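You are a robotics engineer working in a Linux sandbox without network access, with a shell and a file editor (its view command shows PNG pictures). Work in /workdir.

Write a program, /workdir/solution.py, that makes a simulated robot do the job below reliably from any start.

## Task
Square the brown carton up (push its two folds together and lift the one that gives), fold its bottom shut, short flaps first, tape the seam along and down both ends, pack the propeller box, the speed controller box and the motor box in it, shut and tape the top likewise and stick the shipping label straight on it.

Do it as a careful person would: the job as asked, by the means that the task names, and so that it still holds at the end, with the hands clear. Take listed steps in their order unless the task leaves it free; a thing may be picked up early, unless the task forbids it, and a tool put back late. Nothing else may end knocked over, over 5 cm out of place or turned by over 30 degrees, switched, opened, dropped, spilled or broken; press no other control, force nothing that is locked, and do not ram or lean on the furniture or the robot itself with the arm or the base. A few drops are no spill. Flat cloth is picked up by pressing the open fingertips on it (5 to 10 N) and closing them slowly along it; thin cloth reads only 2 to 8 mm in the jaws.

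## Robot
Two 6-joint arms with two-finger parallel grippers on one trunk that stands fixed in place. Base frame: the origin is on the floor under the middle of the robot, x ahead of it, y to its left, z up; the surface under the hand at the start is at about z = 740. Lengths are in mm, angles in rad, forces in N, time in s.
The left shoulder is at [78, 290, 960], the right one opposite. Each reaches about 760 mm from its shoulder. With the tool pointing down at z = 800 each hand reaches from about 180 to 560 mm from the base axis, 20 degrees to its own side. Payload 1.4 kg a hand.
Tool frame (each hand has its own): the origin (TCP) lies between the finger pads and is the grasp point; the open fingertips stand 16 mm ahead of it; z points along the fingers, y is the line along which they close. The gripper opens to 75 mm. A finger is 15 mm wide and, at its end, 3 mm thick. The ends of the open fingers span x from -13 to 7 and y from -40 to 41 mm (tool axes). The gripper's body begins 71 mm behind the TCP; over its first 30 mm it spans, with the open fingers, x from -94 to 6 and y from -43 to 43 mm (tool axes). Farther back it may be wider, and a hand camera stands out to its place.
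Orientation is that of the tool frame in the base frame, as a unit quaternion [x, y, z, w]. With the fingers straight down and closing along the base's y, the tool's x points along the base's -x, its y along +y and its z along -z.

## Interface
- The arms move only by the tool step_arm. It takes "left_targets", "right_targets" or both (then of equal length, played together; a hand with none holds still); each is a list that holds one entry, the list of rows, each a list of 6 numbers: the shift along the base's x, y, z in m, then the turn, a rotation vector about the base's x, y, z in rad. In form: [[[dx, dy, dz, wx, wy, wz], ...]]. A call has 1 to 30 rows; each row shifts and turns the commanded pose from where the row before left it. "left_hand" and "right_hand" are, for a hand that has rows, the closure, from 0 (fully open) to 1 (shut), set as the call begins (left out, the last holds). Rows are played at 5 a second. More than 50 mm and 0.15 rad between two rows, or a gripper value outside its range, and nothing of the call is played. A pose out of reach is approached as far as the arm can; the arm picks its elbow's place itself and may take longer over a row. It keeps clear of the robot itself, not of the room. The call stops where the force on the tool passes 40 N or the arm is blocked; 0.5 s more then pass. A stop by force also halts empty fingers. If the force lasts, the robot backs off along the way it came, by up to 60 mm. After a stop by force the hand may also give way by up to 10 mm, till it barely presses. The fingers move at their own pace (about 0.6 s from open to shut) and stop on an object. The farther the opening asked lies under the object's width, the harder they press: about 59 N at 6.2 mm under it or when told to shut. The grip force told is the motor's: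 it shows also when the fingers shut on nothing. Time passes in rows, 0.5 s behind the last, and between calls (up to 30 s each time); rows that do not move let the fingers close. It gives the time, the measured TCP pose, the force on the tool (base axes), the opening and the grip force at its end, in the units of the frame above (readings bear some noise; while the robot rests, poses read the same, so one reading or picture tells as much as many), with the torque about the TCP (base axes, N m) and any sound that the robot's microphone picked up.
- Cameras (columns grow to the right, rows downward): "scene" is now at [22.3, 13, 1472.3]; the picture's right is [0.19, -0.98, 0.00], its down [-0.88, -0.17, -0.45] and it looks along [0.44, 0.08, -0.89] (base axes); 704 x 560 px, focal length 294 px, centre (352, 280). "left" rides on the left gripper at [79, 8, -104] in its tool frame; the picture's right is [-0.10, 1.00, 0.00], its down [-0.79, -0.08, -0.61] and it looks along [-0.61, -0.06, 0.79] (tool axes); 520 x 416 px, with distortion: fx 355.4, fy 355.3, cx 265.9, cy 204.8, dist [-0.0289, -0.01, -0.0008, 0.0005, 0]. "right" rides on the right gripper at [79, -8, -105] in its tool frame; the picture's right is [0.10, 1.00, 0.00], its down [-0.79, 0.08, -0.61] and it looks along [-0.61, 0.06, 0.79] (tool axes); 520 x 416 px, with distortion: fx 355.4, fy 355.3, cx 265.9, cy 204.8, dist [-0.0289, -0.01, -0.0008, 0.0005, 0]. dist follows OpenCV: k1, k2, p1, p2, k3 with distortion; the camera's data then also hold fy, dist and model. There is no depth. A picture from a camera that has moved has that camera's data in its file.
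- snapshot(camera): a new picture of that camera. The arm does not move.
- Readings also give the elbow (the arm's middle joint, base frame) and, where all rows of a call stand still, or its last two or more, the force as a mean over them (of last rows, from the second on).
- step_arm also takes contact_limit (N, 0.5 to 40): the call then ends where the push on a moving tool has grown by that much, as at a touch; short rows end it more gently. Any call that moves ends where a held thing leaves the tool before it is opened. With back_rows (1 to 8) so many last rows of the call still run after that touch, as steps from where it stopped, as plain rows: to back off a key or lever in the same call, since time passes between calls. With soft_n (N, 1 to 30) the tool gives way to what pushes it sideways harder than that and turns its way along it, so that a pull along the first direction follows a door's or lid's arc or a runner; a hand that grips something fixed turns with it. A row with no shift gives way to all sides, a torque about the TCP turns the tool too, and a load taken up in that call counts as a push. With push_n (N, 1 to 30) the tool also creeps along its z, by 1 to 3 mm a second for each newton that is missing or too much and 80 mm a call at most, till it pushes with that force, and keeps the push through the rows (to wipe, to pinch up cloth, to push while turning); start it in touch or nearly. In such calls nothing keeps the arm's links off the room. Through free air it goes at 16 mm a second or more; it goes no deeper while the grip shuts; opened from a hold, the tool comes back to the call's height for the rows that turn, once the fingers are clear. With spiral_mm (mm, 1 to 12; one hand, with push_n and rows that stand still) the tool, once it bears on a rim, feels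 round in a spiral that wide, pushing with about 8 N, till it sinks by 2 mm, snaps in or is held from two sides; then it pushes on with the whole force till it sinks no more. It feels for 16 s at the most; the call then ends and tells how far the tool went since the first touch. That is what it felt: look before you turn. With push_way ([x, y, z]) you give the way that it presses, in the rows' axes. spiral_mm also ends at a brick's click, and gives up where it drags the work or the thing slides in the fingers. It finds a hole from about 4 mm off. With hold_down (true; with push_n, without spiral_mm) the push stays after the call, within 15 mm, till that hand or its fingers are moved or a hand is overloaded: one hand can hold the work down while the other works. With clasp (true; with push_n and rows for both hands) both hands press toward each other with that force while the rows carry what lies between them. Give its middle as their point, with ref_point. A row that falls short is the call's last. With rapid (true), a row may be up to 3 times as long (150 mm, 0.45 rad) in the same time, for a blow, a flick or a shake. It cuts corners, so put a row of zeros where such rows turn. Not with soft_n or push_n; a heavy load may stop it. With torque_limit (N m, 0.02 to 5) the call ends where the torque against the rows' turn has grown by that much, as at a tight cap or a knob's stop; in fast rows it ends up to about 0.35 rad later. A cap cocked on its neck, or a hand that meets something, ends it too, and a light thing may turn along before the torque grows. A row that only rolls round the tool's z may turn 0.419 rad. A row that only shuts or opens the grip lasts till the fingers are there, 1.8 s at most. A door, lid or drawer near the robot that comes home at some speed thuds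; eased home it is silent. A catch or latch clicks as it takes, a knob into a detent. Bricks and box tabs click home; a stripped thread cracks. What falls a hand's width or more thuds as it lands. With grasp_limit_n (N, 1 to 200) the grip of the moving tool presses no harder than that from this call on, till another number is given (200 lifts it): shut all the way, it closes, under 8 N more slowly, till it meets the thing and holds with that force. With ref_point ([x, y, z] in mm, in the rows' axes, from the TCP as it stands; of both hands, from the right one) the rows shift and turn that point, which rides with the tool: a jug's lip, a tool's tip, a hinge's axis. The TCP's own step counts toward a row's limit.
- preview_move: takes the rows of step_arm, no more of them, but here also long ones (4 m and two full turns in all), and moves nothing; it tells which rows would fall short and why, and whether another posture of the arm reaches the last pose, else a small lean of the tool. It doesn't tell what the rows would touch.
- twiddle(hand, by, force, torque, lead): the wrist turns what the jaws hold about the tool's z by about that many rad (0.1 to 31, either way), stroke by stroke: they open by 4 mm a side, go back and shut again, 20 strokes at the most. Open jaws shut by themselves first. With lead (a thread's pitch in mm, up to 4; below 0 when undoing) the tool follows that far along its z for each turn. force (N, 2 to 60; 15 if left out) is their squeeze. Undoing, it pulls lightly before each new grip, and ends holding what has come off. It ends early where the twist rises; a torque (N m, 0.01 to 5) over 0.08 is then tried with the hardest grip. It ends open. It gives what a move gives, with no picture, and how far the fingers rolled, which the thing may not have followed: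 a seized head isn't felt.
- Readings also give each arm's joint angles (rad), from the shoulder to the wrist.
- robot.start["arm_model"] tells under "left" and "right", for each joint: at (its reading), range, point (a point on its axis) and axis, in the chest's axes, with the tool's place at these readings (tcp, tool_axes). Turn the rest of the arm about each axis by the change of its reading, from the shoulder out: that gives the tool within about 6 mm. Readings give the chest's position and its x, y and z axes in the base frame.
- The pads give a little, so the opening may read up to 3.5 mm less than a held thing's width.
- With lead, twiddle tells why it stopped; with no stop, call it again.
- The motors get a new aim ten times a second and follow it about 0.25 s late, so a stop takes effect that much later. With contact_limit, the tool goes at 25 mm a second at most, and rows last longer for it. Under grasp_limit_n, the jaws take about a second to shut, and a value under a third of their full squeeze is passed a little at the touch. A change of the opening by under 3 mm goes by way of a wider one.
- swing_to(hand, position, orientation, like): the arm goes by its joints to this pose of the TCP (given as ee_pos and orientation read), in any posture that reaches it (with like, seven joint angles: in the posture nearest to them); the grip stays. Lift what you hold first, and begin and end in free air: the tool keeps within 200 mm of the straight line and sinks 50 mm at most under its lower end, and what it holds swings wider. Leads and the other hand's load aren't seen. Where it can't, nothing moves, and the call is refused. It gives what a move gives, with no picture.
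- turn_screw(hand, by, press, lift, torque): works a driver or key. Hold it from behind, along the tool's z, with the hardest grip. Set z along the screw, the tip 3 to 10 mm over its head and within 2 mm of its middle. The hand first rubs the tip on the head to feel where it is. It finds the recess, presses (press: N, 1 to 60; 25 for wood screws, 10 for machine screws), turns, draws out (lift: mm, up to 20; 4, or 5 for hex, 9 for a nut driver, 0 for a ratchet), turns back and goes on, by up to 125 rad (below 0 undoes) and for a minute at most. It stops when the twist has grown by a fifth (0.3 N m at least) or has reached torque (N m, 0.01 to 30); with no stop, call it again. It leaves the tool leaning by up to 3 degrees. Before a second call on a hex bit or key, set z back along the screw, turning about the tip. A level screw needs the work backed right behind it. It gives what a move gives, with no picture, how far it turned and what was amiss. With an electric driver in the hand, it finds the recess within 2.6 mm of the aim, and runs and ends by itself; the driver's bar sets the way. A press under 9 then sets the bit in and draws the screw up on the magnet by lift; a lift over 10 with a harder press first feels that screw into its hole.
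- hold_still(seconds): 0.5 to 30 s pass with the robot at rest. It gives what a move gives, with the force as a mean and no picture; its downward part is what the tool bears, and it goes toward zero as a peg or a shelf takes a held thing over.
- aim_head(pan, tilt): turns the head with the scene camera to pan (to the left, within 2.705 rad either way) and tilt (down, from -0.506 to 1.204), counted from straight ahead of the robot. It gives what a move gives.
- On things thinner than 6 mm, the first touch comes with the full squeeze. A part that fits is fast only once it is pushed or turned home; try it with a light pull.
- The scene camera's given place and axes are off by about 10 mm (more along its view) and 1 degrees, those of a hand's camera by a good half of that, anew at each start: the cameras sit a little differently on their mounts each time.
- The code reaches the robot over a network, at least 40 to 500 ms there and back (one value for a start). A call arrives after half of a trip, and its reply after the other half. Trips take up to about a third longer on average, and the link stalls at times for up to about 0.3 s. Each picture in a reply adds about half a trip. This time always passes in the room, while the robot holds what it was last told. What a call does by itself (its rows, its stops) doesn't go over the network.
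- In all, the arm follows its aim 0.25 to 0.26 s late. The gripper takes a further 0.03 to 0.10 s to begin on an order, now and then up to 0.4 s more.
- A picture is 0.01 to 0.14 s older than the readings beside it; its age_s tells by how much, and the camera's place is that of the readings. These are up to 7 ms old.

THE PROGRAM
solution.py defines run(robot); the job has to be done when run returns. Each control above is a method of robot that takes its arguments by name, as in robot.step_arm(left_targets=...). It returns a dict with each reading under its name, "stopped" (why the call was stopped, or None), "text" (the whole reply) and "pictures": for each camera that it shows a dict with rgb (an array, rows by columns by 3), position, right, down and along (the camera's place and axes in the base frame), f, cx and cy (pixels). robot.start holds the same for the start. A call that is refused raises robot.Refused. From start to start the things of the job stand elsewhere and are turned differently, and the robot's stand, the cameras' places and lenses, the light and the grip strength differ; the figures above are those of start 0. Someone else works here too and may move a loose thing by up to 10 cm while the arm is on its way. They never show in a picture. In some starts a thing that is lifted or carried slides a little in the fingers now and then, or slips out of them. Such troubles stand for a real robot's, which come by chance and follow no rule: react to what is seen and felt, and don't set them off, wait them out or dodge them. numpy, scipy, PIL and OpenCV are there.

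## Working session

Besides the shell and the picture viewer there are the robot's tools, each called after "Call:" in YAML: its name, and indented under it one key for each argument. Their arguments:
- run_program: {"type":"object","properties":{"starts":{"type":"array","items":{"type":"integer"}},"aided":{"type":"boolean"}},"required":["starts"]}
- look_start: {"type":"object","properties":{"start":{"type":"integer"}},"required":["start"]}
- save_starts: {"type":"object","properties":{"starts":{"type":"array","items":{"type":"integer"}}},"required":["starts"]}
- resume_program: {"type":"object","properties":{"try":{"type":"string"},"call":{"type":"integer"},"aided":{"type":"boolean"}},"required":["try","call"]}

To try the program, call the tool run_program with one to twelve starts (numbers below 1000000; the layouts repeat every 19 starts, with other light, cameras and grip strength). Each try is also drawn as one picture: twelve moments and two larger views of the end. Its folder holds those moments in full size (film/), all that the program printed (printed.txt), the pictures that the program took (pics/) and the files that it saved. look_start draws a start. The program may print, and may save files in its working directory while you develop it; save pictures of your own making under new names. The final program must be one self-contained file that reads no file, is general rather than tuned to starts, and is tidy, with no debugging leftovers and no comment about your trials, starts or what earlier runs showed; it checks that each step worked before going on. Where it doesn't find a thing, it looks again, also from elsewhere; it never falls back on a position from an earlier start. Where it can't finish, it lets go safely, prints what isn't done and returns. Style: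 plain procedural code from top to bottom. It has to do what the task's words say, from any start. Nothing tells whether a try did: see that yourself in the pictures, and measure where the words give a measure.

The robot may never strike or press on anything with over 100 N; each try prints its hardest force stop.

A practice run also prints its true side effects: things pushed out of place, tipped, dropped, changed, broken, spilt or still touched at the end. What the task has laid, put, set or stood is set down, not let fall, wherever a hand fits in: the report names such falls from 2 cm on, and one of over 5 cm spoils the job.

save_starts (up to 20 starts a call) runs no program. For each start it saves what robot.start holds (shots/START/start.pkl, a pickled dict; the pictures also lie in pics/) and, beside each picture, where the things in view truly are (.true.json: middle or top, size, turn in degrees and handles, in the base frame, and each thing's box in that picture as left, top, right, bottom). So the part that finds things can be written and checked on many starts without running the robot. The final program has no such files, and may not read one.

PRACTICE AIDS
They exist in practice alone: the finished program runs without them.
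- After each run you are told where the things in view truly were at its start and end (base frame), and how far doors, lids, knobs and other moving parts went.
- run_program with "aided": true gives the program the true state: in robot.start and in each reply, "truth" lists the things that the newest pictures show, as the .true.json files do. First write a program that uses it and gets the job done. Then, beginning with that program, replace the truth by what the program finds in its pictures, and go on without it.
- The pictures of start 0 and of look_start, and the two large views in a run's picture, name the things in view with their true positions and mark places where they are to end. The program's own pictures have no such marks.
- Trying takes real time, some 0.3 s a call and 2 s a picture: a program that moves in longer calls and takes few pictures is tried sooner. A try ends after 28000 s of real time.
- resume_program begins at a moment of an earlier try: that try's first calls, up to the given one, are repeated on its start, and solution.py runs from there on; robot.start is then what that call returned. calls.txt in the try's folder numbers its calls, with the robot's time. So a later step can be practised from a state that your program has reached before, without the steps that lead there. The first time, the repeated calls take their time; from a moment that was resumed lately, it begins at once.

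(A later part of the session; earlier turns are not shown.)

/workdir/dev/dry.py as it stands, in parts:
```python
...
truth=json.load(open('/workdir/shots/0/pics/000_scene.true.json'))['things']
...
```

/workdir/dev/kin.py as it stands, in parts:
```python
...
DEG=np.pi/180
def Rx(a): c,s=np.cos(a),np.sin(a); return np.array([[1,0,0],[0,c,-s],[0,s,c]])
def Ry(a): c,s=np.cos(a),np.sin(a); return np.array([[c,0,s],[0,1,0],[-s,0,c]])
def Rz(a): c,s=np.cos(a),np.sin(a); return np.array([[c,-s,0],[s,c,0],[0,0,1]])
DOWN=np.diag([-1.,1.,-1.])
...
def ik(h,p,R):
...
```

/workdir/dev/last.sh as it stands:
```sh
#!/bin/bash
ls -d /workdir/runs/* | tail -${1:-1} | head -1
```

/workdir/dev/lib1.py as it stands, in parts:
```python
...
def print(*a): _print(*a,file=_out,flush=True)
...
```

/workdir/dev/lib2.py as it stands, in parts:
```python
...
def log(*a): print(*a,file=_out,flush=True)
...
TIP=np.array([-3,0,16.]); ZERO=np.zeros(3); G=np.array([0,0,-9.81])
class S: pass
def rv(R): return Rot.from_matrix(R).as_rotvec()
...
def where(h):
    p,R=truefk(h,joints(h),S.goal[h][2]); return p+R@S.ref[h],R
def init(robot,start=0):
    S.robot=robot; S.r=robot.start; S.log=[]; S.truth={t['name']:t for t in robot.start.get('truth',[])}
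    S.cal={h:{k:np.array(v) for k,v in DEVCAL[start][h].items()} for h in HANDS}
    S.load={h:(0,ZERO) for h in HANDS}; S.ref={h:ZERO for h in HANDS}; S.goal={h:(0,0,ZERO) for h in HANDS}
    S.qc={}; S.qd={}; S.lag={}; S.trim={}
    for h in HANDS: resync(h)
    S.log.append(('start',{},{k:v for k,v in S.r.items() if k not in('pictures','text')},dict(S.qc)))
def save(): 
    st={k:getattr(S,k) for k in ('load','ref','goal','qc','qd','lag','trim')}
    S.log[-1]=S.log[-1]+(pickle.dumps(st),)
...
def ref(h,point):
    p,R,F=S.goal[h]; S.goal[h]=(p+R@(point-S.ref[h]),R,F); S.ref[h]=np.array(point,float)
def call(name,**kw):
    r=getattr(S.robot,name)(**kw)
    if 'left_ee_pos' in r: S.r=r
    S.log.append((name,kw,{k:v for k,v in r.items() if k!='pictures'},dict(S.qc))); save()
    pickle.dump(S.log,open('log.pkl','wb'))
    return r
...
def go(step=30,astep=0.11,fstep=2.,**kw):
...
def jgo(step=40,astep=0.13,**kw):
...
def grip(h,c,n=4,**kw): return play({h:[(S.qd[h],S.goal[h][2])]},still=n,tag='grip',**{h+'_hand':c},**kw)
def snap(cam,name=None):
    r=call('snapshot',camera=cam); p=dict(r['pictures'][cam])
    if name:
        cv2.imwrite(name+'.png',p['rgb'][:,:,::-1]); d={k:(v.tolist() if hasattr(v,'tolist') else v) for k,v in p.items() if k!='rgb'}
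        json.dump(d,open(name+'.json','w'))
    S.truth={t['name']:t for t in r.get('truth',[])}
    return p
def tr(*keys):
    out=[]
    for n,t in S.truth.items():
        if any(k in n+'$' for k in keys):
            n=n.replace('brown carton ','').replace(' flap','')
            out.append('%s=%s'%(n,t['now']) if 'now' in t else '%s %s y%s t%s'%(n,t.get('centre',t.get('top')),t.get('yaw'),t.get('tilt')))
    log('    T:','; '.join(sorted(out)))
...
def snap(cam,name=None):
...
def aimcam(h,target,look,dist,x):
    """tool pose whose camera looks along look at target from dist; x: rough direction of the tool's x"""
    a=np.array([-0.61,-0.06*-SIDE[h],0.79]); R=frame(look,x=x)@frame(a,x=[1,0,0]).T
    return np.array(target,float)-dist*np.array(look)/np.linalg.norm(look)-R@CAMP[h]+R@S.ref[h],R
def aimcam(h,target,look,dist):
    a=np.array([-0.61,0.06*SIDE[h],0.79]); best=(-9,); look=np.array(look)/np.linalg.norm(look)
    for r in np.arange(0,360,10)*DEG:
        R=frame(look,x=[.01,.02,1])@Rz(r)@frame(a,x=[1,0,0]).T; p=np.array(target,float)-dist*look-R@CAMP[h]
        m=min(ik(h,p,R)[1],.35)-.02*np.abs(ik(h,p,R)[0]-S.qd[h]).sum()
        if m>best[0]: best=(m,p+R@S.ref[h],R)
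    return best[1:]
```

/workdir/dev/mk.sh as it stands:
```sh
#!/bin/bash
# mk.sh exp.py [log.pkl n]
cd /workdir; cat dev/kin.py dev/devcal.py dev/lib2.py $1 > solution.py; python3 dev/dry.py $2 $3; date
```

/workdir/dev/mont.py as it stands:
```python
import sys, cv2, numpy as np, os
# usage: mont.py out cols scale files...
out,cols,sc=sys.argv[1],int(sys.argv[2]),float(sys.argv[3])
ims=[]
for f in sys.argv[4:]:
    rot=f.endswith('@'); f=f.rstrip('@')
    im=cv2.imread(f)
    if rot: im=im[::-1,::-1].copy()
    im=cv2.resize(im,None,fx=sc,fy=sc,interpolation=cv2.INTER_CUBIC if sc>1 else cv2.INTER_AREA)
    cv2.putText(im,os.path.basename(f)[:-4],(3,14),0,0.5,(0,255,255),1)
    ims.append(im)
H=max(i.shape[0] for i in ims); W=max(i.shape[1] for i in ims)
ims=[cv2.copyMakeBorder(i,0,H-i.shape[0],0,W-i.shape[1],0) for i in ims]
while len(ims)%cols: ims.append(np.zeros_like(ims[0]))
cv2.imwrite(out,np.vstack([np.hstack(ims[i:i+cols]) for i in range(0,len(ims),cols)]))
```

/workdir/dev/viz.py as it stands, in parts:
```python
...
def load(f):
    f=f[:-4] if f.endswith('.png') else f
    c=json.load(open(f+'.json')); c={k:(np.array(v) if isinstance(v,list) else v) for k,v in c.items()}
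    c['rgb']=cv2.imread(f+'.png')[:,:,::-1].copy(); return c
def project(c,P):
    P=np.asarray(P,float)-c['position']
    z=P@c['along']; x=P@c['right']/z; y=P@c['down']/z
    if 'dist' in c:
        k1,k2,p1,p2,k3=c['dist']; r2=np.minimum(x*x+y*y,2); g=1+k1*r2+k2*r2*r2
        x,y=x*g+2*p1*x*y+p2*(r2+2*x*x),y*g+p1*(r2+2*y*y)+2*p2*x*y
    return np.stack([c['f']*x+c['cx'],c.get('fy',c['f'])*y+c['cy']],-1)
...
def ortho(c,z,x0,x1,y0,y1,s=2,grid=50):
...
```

Call:
run_program:
  starts: [0]
  aided: true

```text
start 0: the program ran to its end; ended at 36 s after 18 calls; force stops 0; side effects: none; picture: runs/014_start0/film.png
truly, at the start (base frame, mm): brown carton middle [365.0, -80.0, 742.0], turned -90.0 degrees; propeller box middle [365.0, 155.0, 754.0], turned -93.0 degrees; brown carton inside top [323.0, -80.0, 813.0], turned -90.0 degrees; speed controller box middle [222.0, 278.0, 753.0], turned 2.0 degrees; motor box middle [237.0, 108.0, 761.0], turned -65.0 degrees; shipping label middle [468.0, 150.0, 815.0], turned -90.0 degrees; brown carton left bottom flap middle [285.0, -45.0, 748.0], turned to 0.0 degrees (shut 90.0, open 0.0); brown carton left wall middle [365.0, -45.0, 748.0], turned to 2.0 degrees (shut 90.0, open 0.0); brown carton front bottom flap middle [281.0, -80.0, 742.0], turned to 0.0 degrees (shut 90.0, open 0.0); brown carton left top flap middle [445.0, -45.0, 748.0], turned to 0.0 degrees (shut 90.0, open 0.0); brown carton front top flap middle [449.0, -80.0, 742.0], turned to 0.0 degrees (shut 90.0, open 0.0); brown carton back bottom flap middle [281.0, -220.0, 751.0], turned to 0.0 degrees (shut 90.0, open 0.0); brown carton back wall middle [365.0, -220.0, 751.0], turned to 178.0 degrees (shut 90.0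, open 0.0); brown carton back top flap middle [449.0, -220.0, 751.0], turned to 0.0 degrees (shut 90.0, open 0.0); label feeder middle [501.0, 150.0, 777.0], turned -90.0 degrees; carton leaflet middle [699.0, -150.0, 873.0], turned -90.0 degrees
truly, at the end (base frame, mm): brown carton middle [365.0, -80.0, 742.0], turned -90.0 degrees; propeller box middle [365.0, 155.0, 754.0], turned -93.0 degrees; brown carton inside top [323.0, -80.0, 813.0], turned -90.0 degrees; speed controller box middle [222.0, 278.0, 753.0], turned 2.0 degrees; motor box middle [237.0, 108.0, 761.0], turned -65.0 degrees; shipping label middle [468.0, 150.0, 815.0], turned -90.0 degrees; red tape gun middle [389.0, -441.0, 769.0], turned 10.0 degrees; brown carton right wall middle [365.0, -255.0, 744.0], turned to 2.0 degrees (shut 90.0, open 0.0); brown carton right bottom flap middle [285.0, -255.0, 744.0], turned to -0.0 degrees (shut 90.0, open 0.0); label feeder middle [501.0, 150.0, 777.0], turned -90.0 degrees; brown carton back top flap middle [449.0, -220.0, 751.0], turned to 0.0 degrees (shut 90.0, open 0.0); brown carton back wall middle [365.0, -220.0, 751.0], turned to 178.0 degrees (shut 90.0, open 0.0); brown carton left bottom flap middle [285.0, -45.0, 748.0], turned to 0.0 degrees (shut 90.0, open 0.0); brown carton left wall middle [365.0, -45.0, 748.0], turned to 2.0 degrees (shut 90.0, open 0.0); brown carton back bottom flap middle [281.0, -220.0, 751.0], turned to 0.0 degrees (shut 90.0, open 0.0); brown carton front bottom flap middle [281.0, -80.0, 742.0], turned to 0.0 degrees (shut 90.0, open 0.0)
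truly, parts that move: brown carton left bottom flap turns from 90 (shut) to 0 (open) degrees: 0 at the start, 0 to 0 on the way, 0 at the end; brown carton left wall turns from 90 (shut) to 0 (open) degrees: 2 at the start, 2 to 2 on the way, 2 at the end; brown carton front bottom flap turns from 90 (shut) to 0 (open) degrees: 0 at the start, 0 to 0 on the way, 0 at the end; brown carton left top flap turns from 90 (shut) to 0 (open) degrees: 0 at the start, 0 to 0 on the way, 0 at the end; brown carton front top flap turns from 90 (shut) to 0 (open) degrees: 0 at the start, 0 to 0 on the way, 0 at the end; brown carton back bottom flap turns from 90 (shut) to 0 (open) degrees: 0 at the start, 0 to 0 on the way, 0 at the end; brown carton back wall turns from 90 (shut) to 0 (open) degrees: 178 at the start, 178 to 178 on the way, 178 at the end; brown carton back top flap turns from 90 (shut) to 0 (open) degrees: 0 at the start, 0 to 0 on the way, 0 at the end
```

```bash
cd /workdir; d=$(dev/last.sh); echo $d; cut -c1-400 $d/out.txt; python3 dev/mont.py /tmp/a.png 3 1.1 $d/g?.png
```

```text
/workdir/runs/014_start0
  1     4  r [ 344. -441.  927.] e [ 0.8 -1.3 -2.7] [-0.   0.1  0.2] push [-0.1  0.9  1.2] w75 
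[{'name': 'propeller box', 'centre': [365.0, 155.0, 754.0], 'size': [140.0, 44.0, 28.0], 'yaw': -93.0, 'tilt': 0, 'foot_top_z': [740.0, 768.0]}, {'name': 'speed controller box', 'centre': [222.0, 278.0, 753.0], 'size': [78.0, 50.0, 26.0], 'yaw': 2.0, 'tilt': 0, 'foot_top_z': [740.0, 766.0]}, {'name': 'motor box', 'centre': [237.0, 108.0, 761.0], 'size': [56.0, 56.0, 42.0], 'yaw': -65.0, 'tilt': 0,
  4     8  r [ 463. -431.  842.] e [ 2.4 -0.4 -0.8] [ 0.  -0.   0.4] push [-0.3  0.2  0.2] w75 
[{'name': 'propeller box', 'centre': [365.0, 155.0, 754.0], 'size': [140.0, 44.0, 28.0], 'yaw': -93.0, 'tilt': 0, 'foot_top_z': [740.0, 768.0]}, {'name': 'speed controller box', 'centre': [222.0, 278.0, 753.0], 'size': [78.0, 50.0, 26.0], 'yaw': 2.0, 'tilt': 0, 'foot_top_z': [740.0, 766.0]}, {'name': 'motor box', 'centre': [237.0, 108.0, 761.0], 'size': [56.0, 56.0, 42.0], 'yaw': -65.0, 'tilt': 0,
  7    14  r [ 490. -436.  836.] e [-0.9  0.2  1.1] [0.3 0.6 0.5] push [ 0.4 -0.   0. ] w75 
[{'name': 'propeller box', 'centre': [365.0, 155.0, 754.0], 'size': [140.0, 44.0, 28.0], 'yaw': -93.0, 'tilt': 0, 'foot_top_z': [740.0, 768.0]}, {'name': 'speed controller box', 'centre': [222.0, 278.0, 753.0], 'size': [78.0, 50.0, 26.0], 'yaw': 2.0, 'tilt': 0, 'foot_top_z': [740.0, 766.0]}, {'name': 'motor box', 'centre': [237.0, 108.0, 761.0], 'size': [56.0, 56.0, 42.0], 'yaw': -65.0, 'tilt': 0,
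 10    19  r [ 306. -461.  855.] e [-1.4 -0.8 -1.6] [-0.3 -0.3 -0.4] push [0.1 1.  1.3] w75 
[{'name': 'propeller box', 'centre': [365.0, 155.0, 754.0], 'size': [140.0, 44.0, 28.0], 'yaw': -93.0, 'tilt': 0, 'foot_top_z': [740.0, 768.0]}, {'name': 'speed controller box', 'centre': [222.0, 278.0, 753.0], 'size': [78.0, 50.0, 26.0], 'yaw': 2.0, 'tilt': 0, 'foot_top_z': [740.0, 766.0]}, {'name': 'motor box', 'centre': [237.0, 108.0, 761.0], 'size': [56.0, 56.0, 42.0], 'yaw': -65.0, 'tilt': 0,
 13    26  r [ 477. -366.  822.] e [ 2.9 -0.1  0.7] [ 0.4 -0.7 -0.6] push [-0.3  0.3 -0.3] w75 
[{'name': 'propeller box', 'centre': [365.0, 155.0, 754.0], 'size': [140.0, 44.0, 28.0], 'yaw': -93.0, 'tilt': 0, 'foot_top_z': [740.0, 768.0]}, {'name': 'speed controller box', 'centre': [222.0, 278.0, 753.0], 'size': [78.0, 50.0, 26.0], 'yaw': 2.0, 'tilt': 0, 'foot_top_z': [740.0, 766.0]}, {'name': 'motor box', 'centre': [237.0, 108.0, 761.0], 'size': [56.0, 56.0, 42.0], 'yaw': -65.0, 'tilt': 0,
 16    34  r [ 415. -509.  860.] e [-4.   3.8 -5.1] [1.  1.1 0.6] push [ 0.1 -0.3  1.6] w75 
[{'name': 'propeller box', 'centre': [365.0, 155.0, 754.0], 'size': [140.0, 44.0, 28.0], 'yaw': -93.0, 'tilt': 0, 'foot_top_z': [740.0, 768.0]}, {'name': 'speed controller box', 'centre': [222.0, 278.0, 753.0], 'size': [78.0, 50.0, 26.0], 'yaw': 2.0, 'tilt': 0, 'foot_top_z': [740.0, 766.0]}, {'name': 'motor box', 'centre': [237.0, 108.0, 761.0], 'size': [56.0, 56.0, 42.0], 'yaw': -65.0, 'tilt': 0,
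```

View /tmp/a.png

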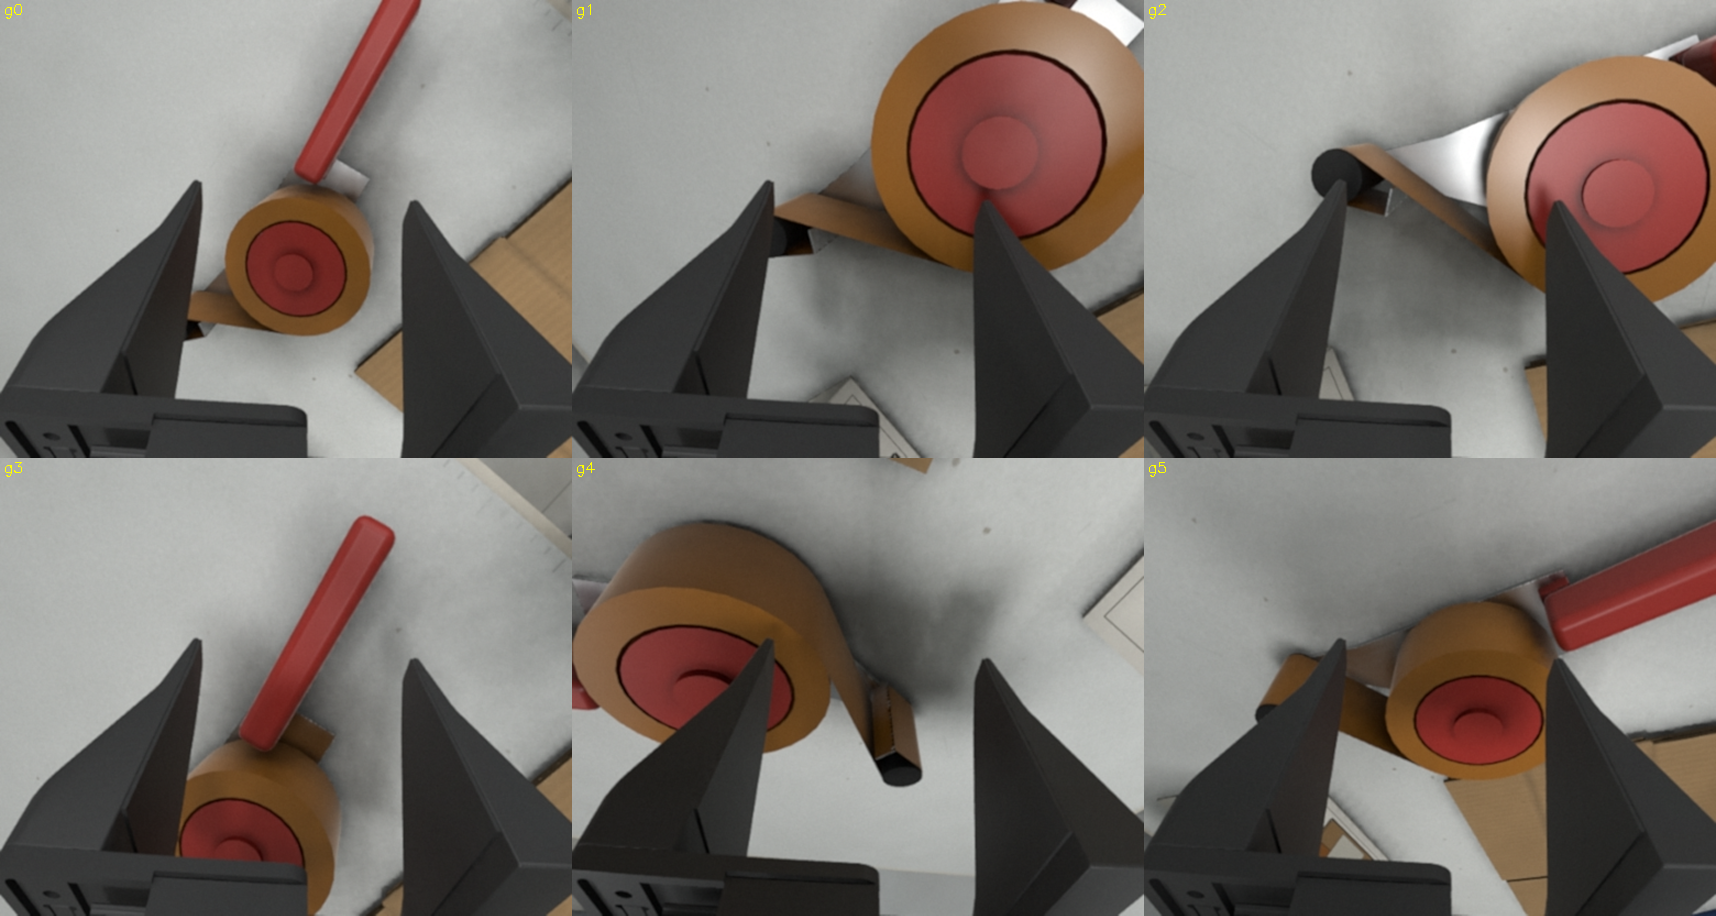

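```bash
cd /workdir; python3 - <<'E'
import sys; sys.path.insert(0,'dev')
from viz import *
from kin import *
def o(c,z,u0,u1,v0,v1,s):
    U,V=np.meshgrid(np.arange(u0,u1,1/s),np.arange(v1,v0,-1/s)); P=np.stack([U,V,U*0],-1)@Rz(10*DEG).T+[389,-441,z]
    uv=project(c,P).astype(np.float32); im=cv2.remap(c['rgb'][:,:,::-1].copy(),uv[...,0],uv[...,1],cv2.INTER_CUBIC)
    im=(255*(im/255.)**0.7).astype(np.uint8)
    for u in range(u0//20*20+20,u1,20): im[::5,int((u-u0)*s)]=(255,255,0); cv2.putText(im,str(u),(int((u-u0)*s),12),0,.35,(255,0,0),1)
    for v in range(v0//20*20+20,v1,20): im[int((v1-v)*s),::5]=(255,255,0); cv2.putText(im,str(v),(0,int((v1-v)*s)),0,.35,(255,0,0),1)
    cv2.putText(im,'z%d'%z,(30,40),0,.6,(0,0,255),2); return im
C=[load('runs/014_start0/g%d'%i) for i in range(6)]
a=np.hstack([o(C[0],793,-170,170,-80,80,2.5),o(C[3],786,-170,170,-80,80,2.5)])
b=np.hstack([o(C[5],786,-170,170,-80,80,2.5),o(C[5],743,-170,170,-80,80,2.5)])
c=np.hstack([o(C[i],793,85,170,-75,10,5) for i in (1,2,4)]+[o(C[4],745,85,170,-75,10,5)])
cv2.imwrite('/tmp/a.png',np.vstack([a,b,c]))
E
```

```text
(no output)
```

View /tmp/a.png

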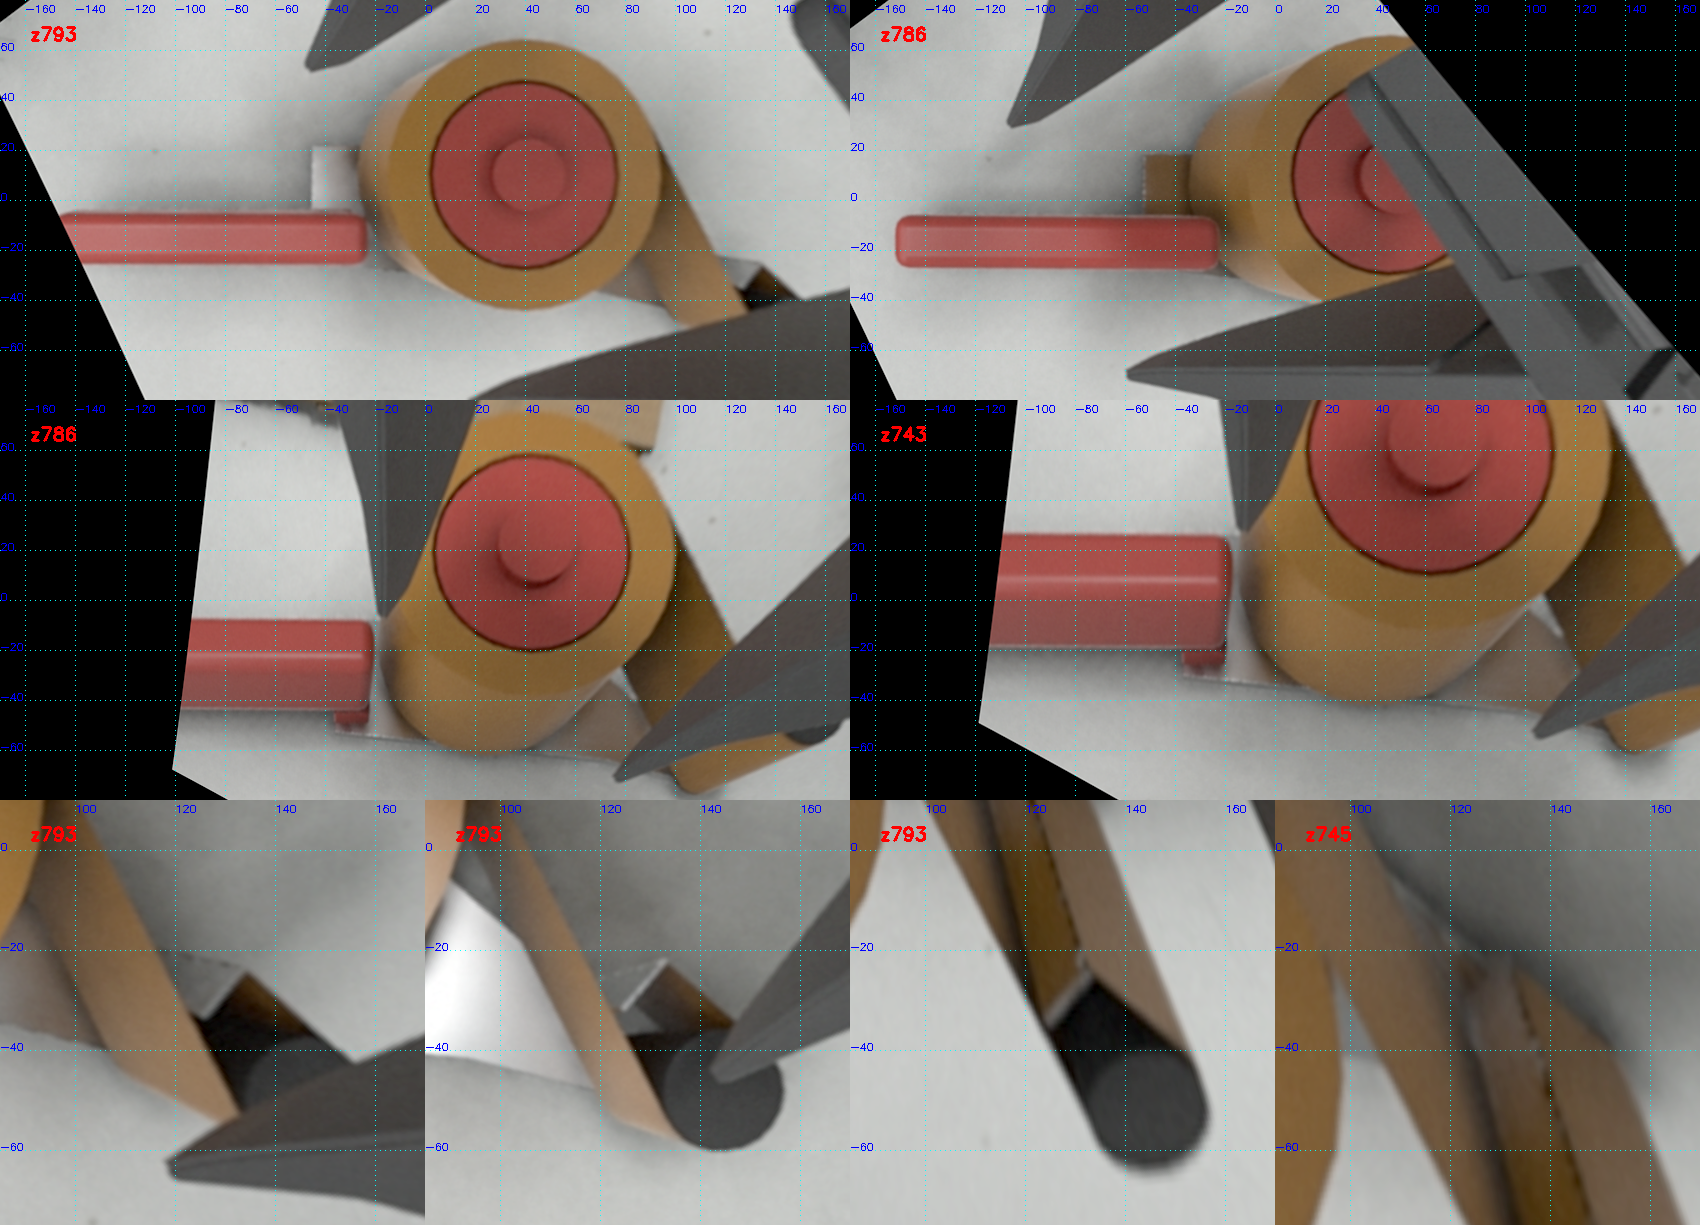

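```bash
cd /workdir
cat > /tmp/t.py <<'E'
import sys; sys.path.insert(0,'dev')
from kin import *
def tool(roller,lam,yaw,kap,gu=-45):
    G=Rz(yaw*DEG)@Rx(-lam*DEG)@np.array([[0,0,-1],[0,-1,0],[-1,0,0.]]).T  # columns u,v,w
    R=G@Ry(-kap*DEG)@DOWN
    return roller+G@np.array([gu-143,33.5,0]),R
for kap in (0,20,40,55):
  for top in (843,911):
    print('kap',kap,'top',top)
    for xc in (330,380,430,480,530):
        row=[]
        for yc in (-300,-220,-140,-60):
          for yaw in (0,20):
            m=[]
            for s,z,lam in ((-117,-45,-40),(-117,40,-20),(-60,12,0),(60,12,30),(117,12,50),(117,-70,55),(117,-70,30)):
                p,R=tool(np.array([xc,yc,top+z])+Rz(yaw*DEG)@[0,s,0],lam,yaw,kap); m.append(ik('right',p,R)[1])
            row.append('%5.2f'%min(m)+str(np.argmin(m)))
        print('  ',xc,' '.join(row))
E
python3 /tmp/t.py
```

```text
kap 0 top 843
   330 -1.082 -1.656 -1.082 -1.082 -1.400 -1.082 -1.730 -1.082
   380 -1.082 -1.082 -1.082 -1.082 -1.082 -1.082 -1.100 -1.082
   430 -1.082 -1.082 -1.082 -1.082 -1.082 -1.082 -1.082 -1.082
   480 -1.082 -1.082 -1.082 -1.082 -1.082 -1.082 -1.082 -1.082
   530 -1.082 -1.082 -1.082 -1.082 -1.082 -1.082 -1.082 -1.082
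kap 0 top 911
   330 -1.082 -1.082 -1.082 -1.082 -1.082 -1.082 -2.340 -1.082
   380 -1.082 -1.082 -1.082 -1.082 -1.082 -1.082 -1.082 -1.082
   430 -1.082 -1.082 -1.082 -1.082 -1.082 -1.082 -1.082 -1.082
   480 -1.082 -1.082 -1.082 -1.082 -1.082 -1.082 -1.082 -1.082
   530 -1.082 -1.082 -1.082 -1.082 -1.082 -1.082 -1.082 -1.082
kap 20 top 843
   330 -1.073 -1.016 -1.042 -1.085 -0.961 -1.083 -1.240 -1.002
   380 -1.050 -0.796 -1.081 -0.990 -0.932 -1.071 -0.762 -1.056
   430 -1.021 -0.860 -1.086 -1.010 -1.064 -1.051 -0.915 -1.072
   480 -1.061 -1.040 -1.062 -1.011 -1.076 -1.021 -1.033 -1.072
   530 -1.011 -1.010 -1.072 -1.051 -1.012 -1.001 -1.066 -1.052
kap 20 top 911
   330 -1.073 -1.016 -1.042 -1.085 -0.961 -1.083 -0.681 -1.002
   380 -1.050 -0.796 -1.081 -0.990 -0.932 -1.071 -0.762 -1.056
   430 -1.021 -0.860 -1.086 -1.010 -1.064 -1.051 -0.915 -1.072
   480 -1.061 -1.040 -1.062 -1.011 -1.076 -1.021 -1.033 -1.072
   530 -1.011 -1.010 -1.072 -1.051 -1.012 -1.001 -1.066 -1.052
kap 40 top 843
   330 -0.602 -1.003 -1.012 -0.693 -0.901 -0.932 -0.960 -0.961
   380 -0.803 -0.976 -1.032 -0.983 -1.041 -0.912 -0.875 -1.022
   430 -0.973 -1.075 -1.042 -1.013 -1.051 -0.973 -0.955 -1.080
   480 -1.073 -0.886 -1.052 -1.066 -1.001 -1.073 -1.055 -1.062
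   530 -1.065 -0.806 -1.050 -0.966 -0.971 -1.076 -1.175 -1.073
kap 40 top 911
   330 -0.602 -1.003 -1.012 -0.693 -0.901 -0.932 -0.964 -0.961
   380 -0.803 -0.976 -1.032 -0.983 -1.041 -0.912 -1.024 -1.022
   430 -0.973 -1.075 -1.042 -1.013 -1.051 -0.973 -1.114 -1.080
   480 -1.073 -0.886 -1.052 -1.066 -1.001 -1.073 -1.214 -1.062
   530 -1.065 -0.806 -1.050 -0.966 -0.971 -1.076 -1.344 -1.073
kap 55 top 843
   330 -0.582 -0.743 -1.002 -0.542 -0.814 -0.922 -1.215 -0.922
   380 -0.702 -1.023 -1.022 -0.733 -0.871 -0.892 -1.315 -1.012
   430 -0.772 -0.993 -1.042 -0.913 -0.961 -0.872 -1.455 -1.072
   480 -0.833 -1.086 -1.042 -1.053 -1.021 -0.862 -1.625 -1.052
   530 -0.913 -1.074 -1.052 -1.023 -1.085 -0.973 -1.815 -1.022
kap 55 top 911
   330 -0.582 -0.743 -1.002 -0.542 -0.924 -0.922 -1.384 -0.922
   380 -0.702 -1.023 -1.022 -0.733 -0.871 -0.892 -1.494 -1.012
   430 -0.772 -0.993 -1.042 -0.913 -0.961 -0.872 -1.634 -1.072
   480 -0.833 -1.086 -1.042 -1.053 -1.104 -0.862 -1.794 -1.052
   530 -0.913 -1.074 -1.052 -1.023 -1.304 -0.973 -1.984 -1.022
```

```bash
cd /workdir; cat > /tmp/t.py <<'E'
import sys; sys.path.insert(0,'dev')
from kin import *
def tool(roller,lam,yaw,kap,flip,gu=-45):
    G=Rz(yaw*DEG)@Rx(-lam*DEG)@np.array([[0,0,-1],[0,-1,0],[-1,0,0.]]).T  # columns u,v,w
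    R=G@Ry(-kap*DEG)@Rz(flip*np.pi)@DOWN
    return roller+G@np.array([gu-143,33.5,0]),R
for flip in (0,1):
 for kap in (0,20,40,55):
  for top in (843,911):
    print('flip',flip,'kap',kap,'top',top,end=':')
    for xc,yc in ((370,-250),(370,-120),(370,0),(470,-250),(470,-120),(470,0)):
          best=[]
          for yaw in range(-180,180,10):
            m=[]
            for s,z,lam in ((-117,-45,-30),(-117,40,-20),(-60,12,0),(60,12,30),(117,12,48),(117,-60,50),(117,-60,30)):
                p,R=tool(np.array([xc,yc,top+z])+Rz(yaw*DEG)@[0,s,0],lam,yaw,kap,flip); m.append(ik('right',p,R)[1])
            best.append((min(m),yaw,np.argmin(m)))
          print(' | %5.2f %4d %d'%max(best),end='')
    print()
E
python3 /tmp/t.py
```

```text
flip 0 kap 0 top 843: | -1.08   20 2 | -1.08   50 2 | -1.08  110 2 | -1.08   70 2 | -1.08   90 2 | -1.08  100 2
flip 0 kap 0 top 911: | -1.08   60 2 | -1.08   90 2 | -1.08  110 2 | -1.08   70 2 | -1.08   90 2 | -1.08  100 2
flip 0 kap 20 top 843: | -0.52   50 6 | -0.58  -20 4 | -0.34   90 6 | -0.39   50 6 | -0.43   70 0 | -0.68   80 0
flip 0 kap 20 top 911: | -0.49   60 5 | -0.28   80 1 | -0.43   90 0 | -0.39   50 6 | -0.55   70 0 | -0.80   70 0
flip 0 kap 40 top 843: | -0.63   70 0 | -0.58   80 0 | -0.56   80 6 | -0.64   40 6 | -0.60   60 0 | -0.69   60 6
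flip 0 kap 40 top 911: | -0.80   10 3 | -0.73   70 5 | -0.65   80 1 | -0.64   40 6 | -0.72   50 6 | -0.69   60 6
flip 0 kap 55 top 843: | -0.67   10 2 | -0.76   30 2 | -0.91   80 0 | -0.88   10 3 | -0.92   20 2 | -0.88   60 0
flip 0 kap 55 top 911: | -0.67   10 2 | -0.76   30 2 | -0.91   40 2 | -0.88   10 3 | -0.92   20 2 | -1.00   30 2
flip 1 kap 0 top 843: |  0.11    0 0 |  0.16   30 5 |  0.29   40 0 |  0.24    0 0 |  0.32   20 0 |  0.40   30 0
flip 1 kap 0 top 911: |  0.42   10 6 |  0.47   20 0 |  0.56   40 5 |  0.55    0 0 |  0.58   20 5 |  0.64   30 0
flip 1 kap 20 top 843: |  0.34   20 5 |  0.43   40 0 |  0.55   50 5 |  0.49   10 5 |  0.58   30 5 |  0.64   40 5
flip 1 kap 20 top 911: |  0.34   20 5 |  0.43   40 0 |  0.55   50 5 |  0.49   10 5 |  0.58   30 5 |  0.49   40 1
flip 1 kap 40 top 843: |  0.39   20 5 |  0.42   40 5 |  0.37   50 1 |  0.43   10 5 |  0.26   30 1 | -0.01   40 1
flip 1 kap 40 top 911: |  0.09   20 1 |  0.15   30 4 | -0.06   50 1 |  0.15   10 1 | -0.16   30 1 | -0.40   40 1
flip 1 kap 55 top 843: | -0.01   20 1 | -0.09   40 1 | -0.23   50 1 | -0.25   10 4 | -0.35   30 1 | -0.64   40 1
flip 1 kap 55 top 911: | -0.42   20 1 | -0.39   40 1 | -0.65   50 1 | -0.43   10 1 | -0.75   30 1 | -1.03   40 1
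```

```bash
cd /workdir; python3 - <<'E'
import sys; sys.path.insert(0,'dev')
from viz import *
ims=[]
for s in (0,1,7,14,2,12,6,8):
    c=load(f'shots/{s}/pics/000_scene'); im=ortho(c,740,50,1000,-1000,550,0.5,100); cv2.putText(im,str(s),(40,50),0,1,(0,0,255),2); ims.append(im)
cv2.imwrite('/tmp/a.png',np.vstack([np.hstack(ims[i:i+2]) for i in (0,2,4,6)]))
E
```

```text
(no output)
```

View /tmp/a.png

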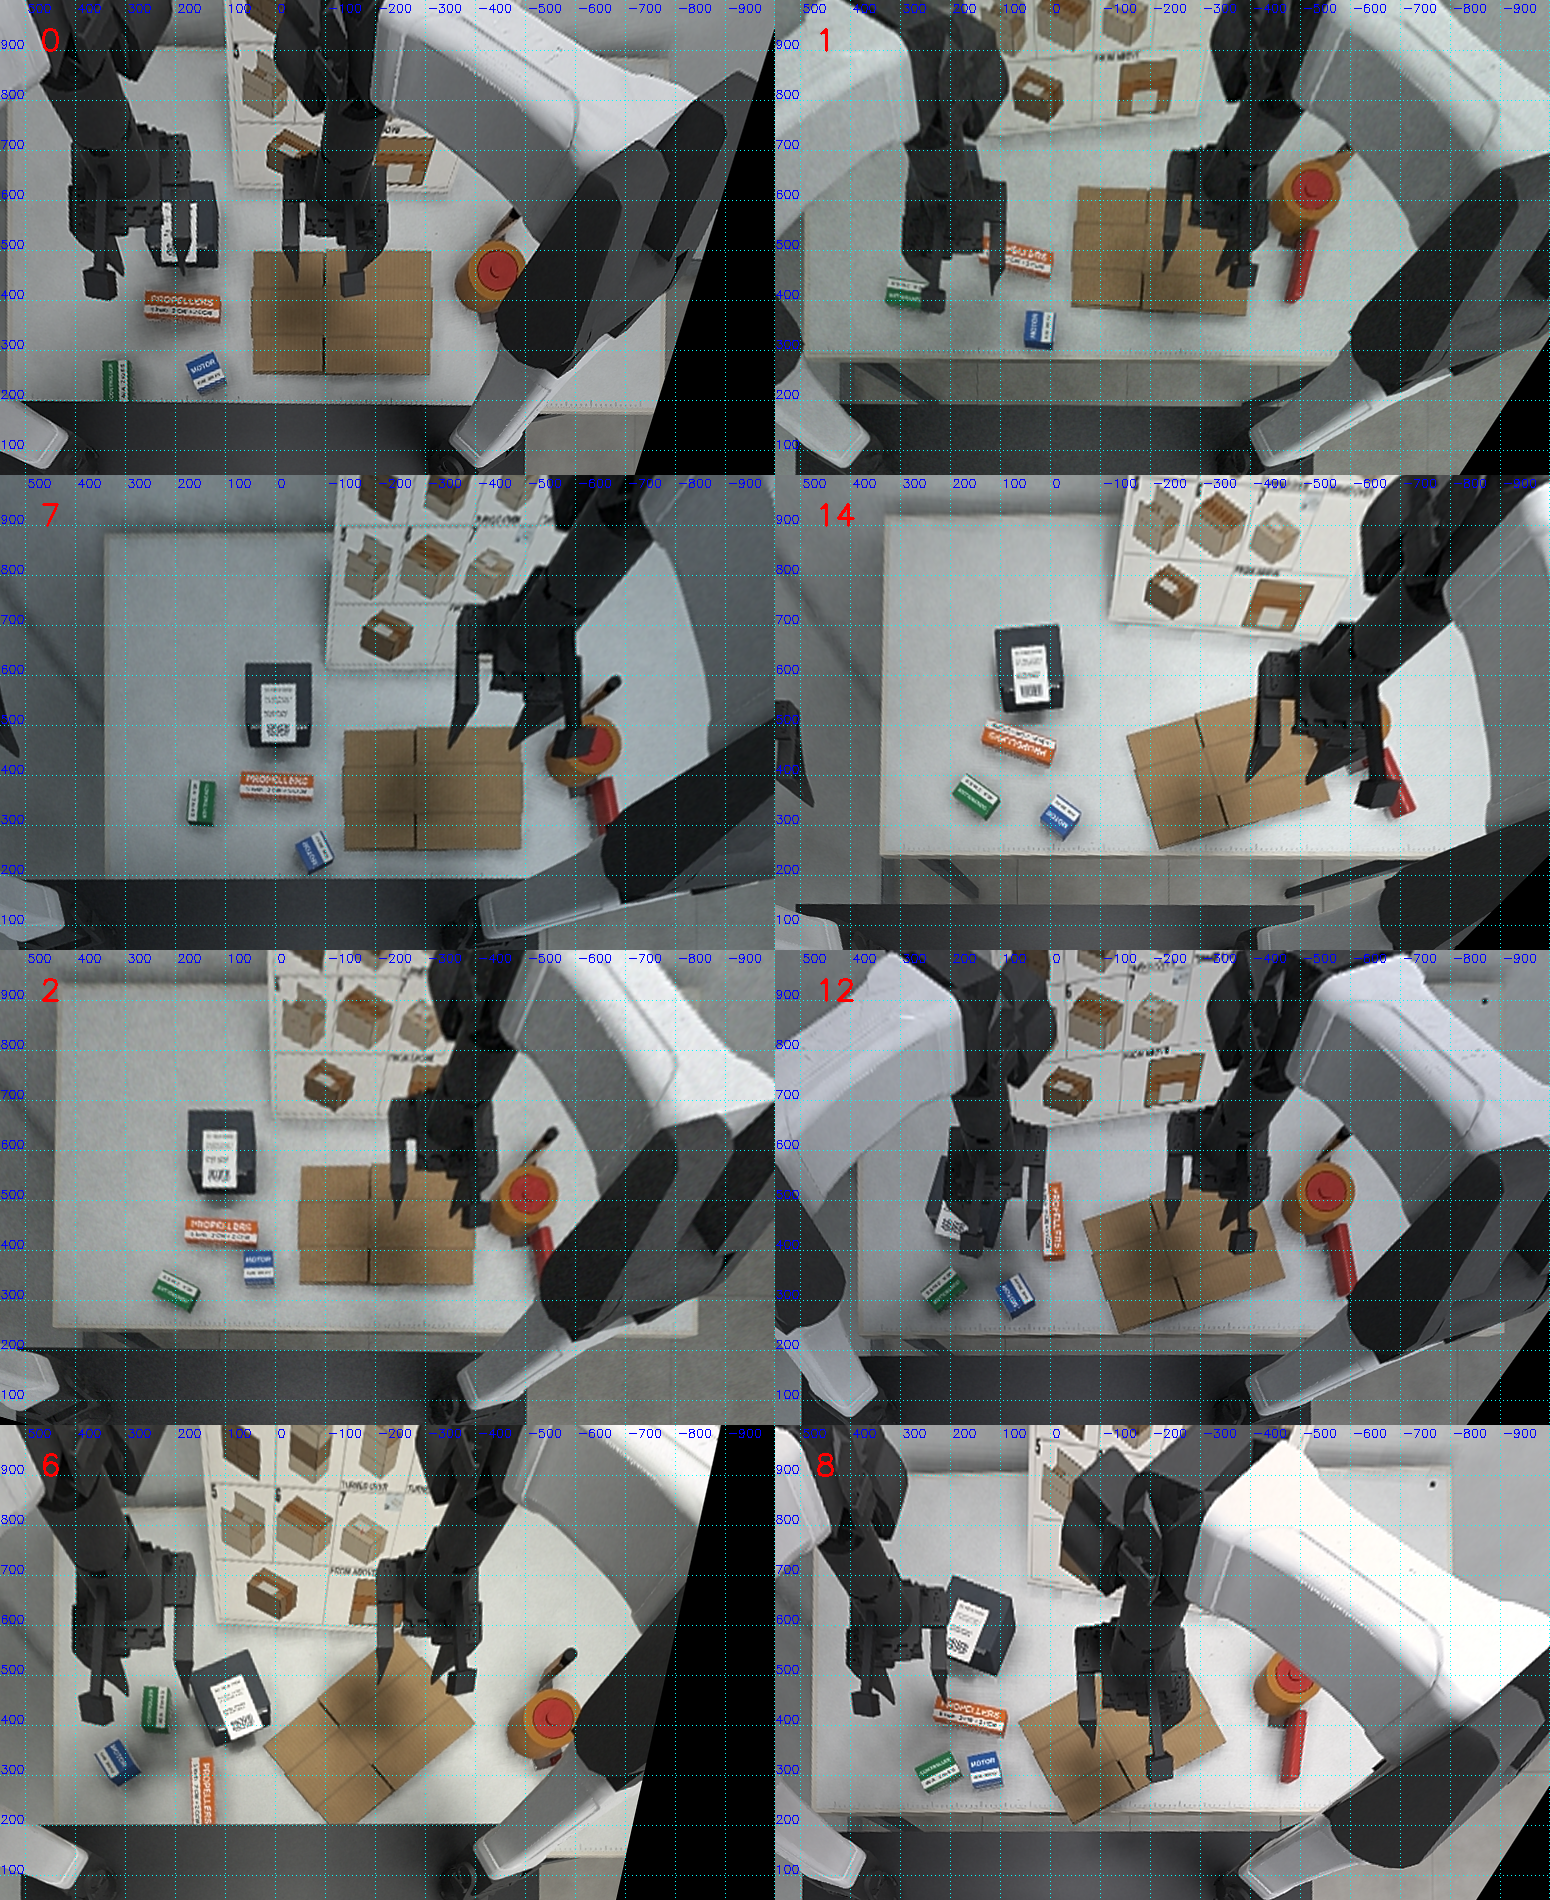

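```bash
cd /workdir
cat >> dev/lib2.py <<'E'
ROLLER=np.array([143,-50,0.]); HANDLE=np.array([-38,-16.5,0.])
def gunpose():
    t=S.truth['red tape gun']; return np.array(t['centre'],float),Rz(t['yaw']*DEG)
def upright(lam,yaw=0): return Rz(yaw*DEG)@Rx(-lam*DEG)@np.array([[0,0,-1],[0,-1,0],[-1,0,0.]]).T
def others():
    log('    O:',[ {k:v for k,v in t.items() if k not in('box','foot_top_z')} for n,t in S.truth.items() if 'tape' in n and 'gun' not in n])
def park_gun():
    R=Rz(10*DEG)@DOWN
    jgo(right=([340,-466,860],R),right_hand=.3)
    go(right=([340,-466,785],),step=12); grip('right',1)
    go(right=[([340,-466,805],),([290,-640,805],Rz(40*DEG)@DOWN),([290,-640,783],)],step=20); grip('right',.3)
    go(right=([290,-640,880],),still=3); snap('right'); 
def take_gun(kap=10,mass=.35):
    c,G0=gunpose(); R=G0@Ry(-kap*DEG)@Rz(np.pi)@DOWN; p=c+G0@HANDLE; ref('right',ZERO)
    jgo(right=(p+[0,0,110],R),right_hand=.4)
    go(right=(p+[0,0,2],),step=12,still=3); snap('right','grasp0'); grip('right',1); snap('right','grasp1'); c,G0=gunpose()
    p,R=where('right'); S.Rg=G0.T@R; ref('right',R.T@(c+G0@ROLLER-p)); S.load['right']=(mass,R.T@(c+G0@[20,0,0]-p))
    log('gun in hand',S.ref['right'],rv(S.Rg@(Ry(-kap*DEG)@Rz(np.pi)@DOWN).T)/DEG)
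    go(right=(S.goal['right'][0]+[0,0,110],),step=20,still=3)
def guncheck():
    t=S.truth.get('red tape gun'); p,R=where('right'); Gm=R@S.Rg.T
    if t: log('    gun true-est',np.array(t['centre'])-(p-Gm@ROLLER))
E
sed -i "s/for k in ('load','ref','goal','qc','qd','lag','trim')}/for k in ('load','ref','goal','qc','qd','lag','trim','Rg','mem') if hasattr(S,k)}/" dev/lib2.py
cat > dev/e8.py <<'E'
def look(n):
    snap('scene',n); guncheck(); others(); snap('left','l'+n); guncheck(); tr('carton$')
def run(robot):
    init(robot); call('aim_head',pan=-0.5,tilt=1.1)
    park_gun(); take_gun()
    def R(l): return upright(l)@S.Rg
    jgo(right=([400,-310,830],R(10)),still=3)
    ref('left',TIP); RL=Rz(-60*DEG)@Ry(-35*DEG)@DOWN
    jgo(left=([390,-40,790],RL),left_hand=1); go(left=([390,-40,750],),step=8); go(left=([390,-40,748],None,[0,0,-12]),still=2)
    look('a0')
    go(right=([400,-310,763],),step=8); go(right=([400,-310,764],None,[0,0,-6]),still=3); look('a1')
    for y in (-280,-250,-220,-190):
        go(right=([400,y,764],None,[0,0,-6]),step=6,still=3); look('b%d'%-y)
    go(right=([400,-190,790],),step=6,still=3); look('c0')
    go(right=([400,-170,810],R(-20)),step=6,still=3); look('c1')
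    go(right=([400,-150,830],R(-50)),step=6,still=3); look('c2')
E
dev/mk.sh dev/e8.py 2>&1 | tail -3; sed -i "s#^truth=.*#truth=json.load(open('/workdir/shots/0/pics/000_scene.true.json'))['things']+[{'name':'red tape gun','centre':[318,-595,769],'yaw':40}]#" dev/dry.py;  dev/mk.sh dev/e8.py
```

```text
      ~~~~~~~^^^^^^^^^^^^^^^^
KeyError: 'red tape gun'
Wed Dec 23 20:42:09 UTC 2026
time 69.00000000000001
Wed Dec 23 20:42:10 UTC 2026
```

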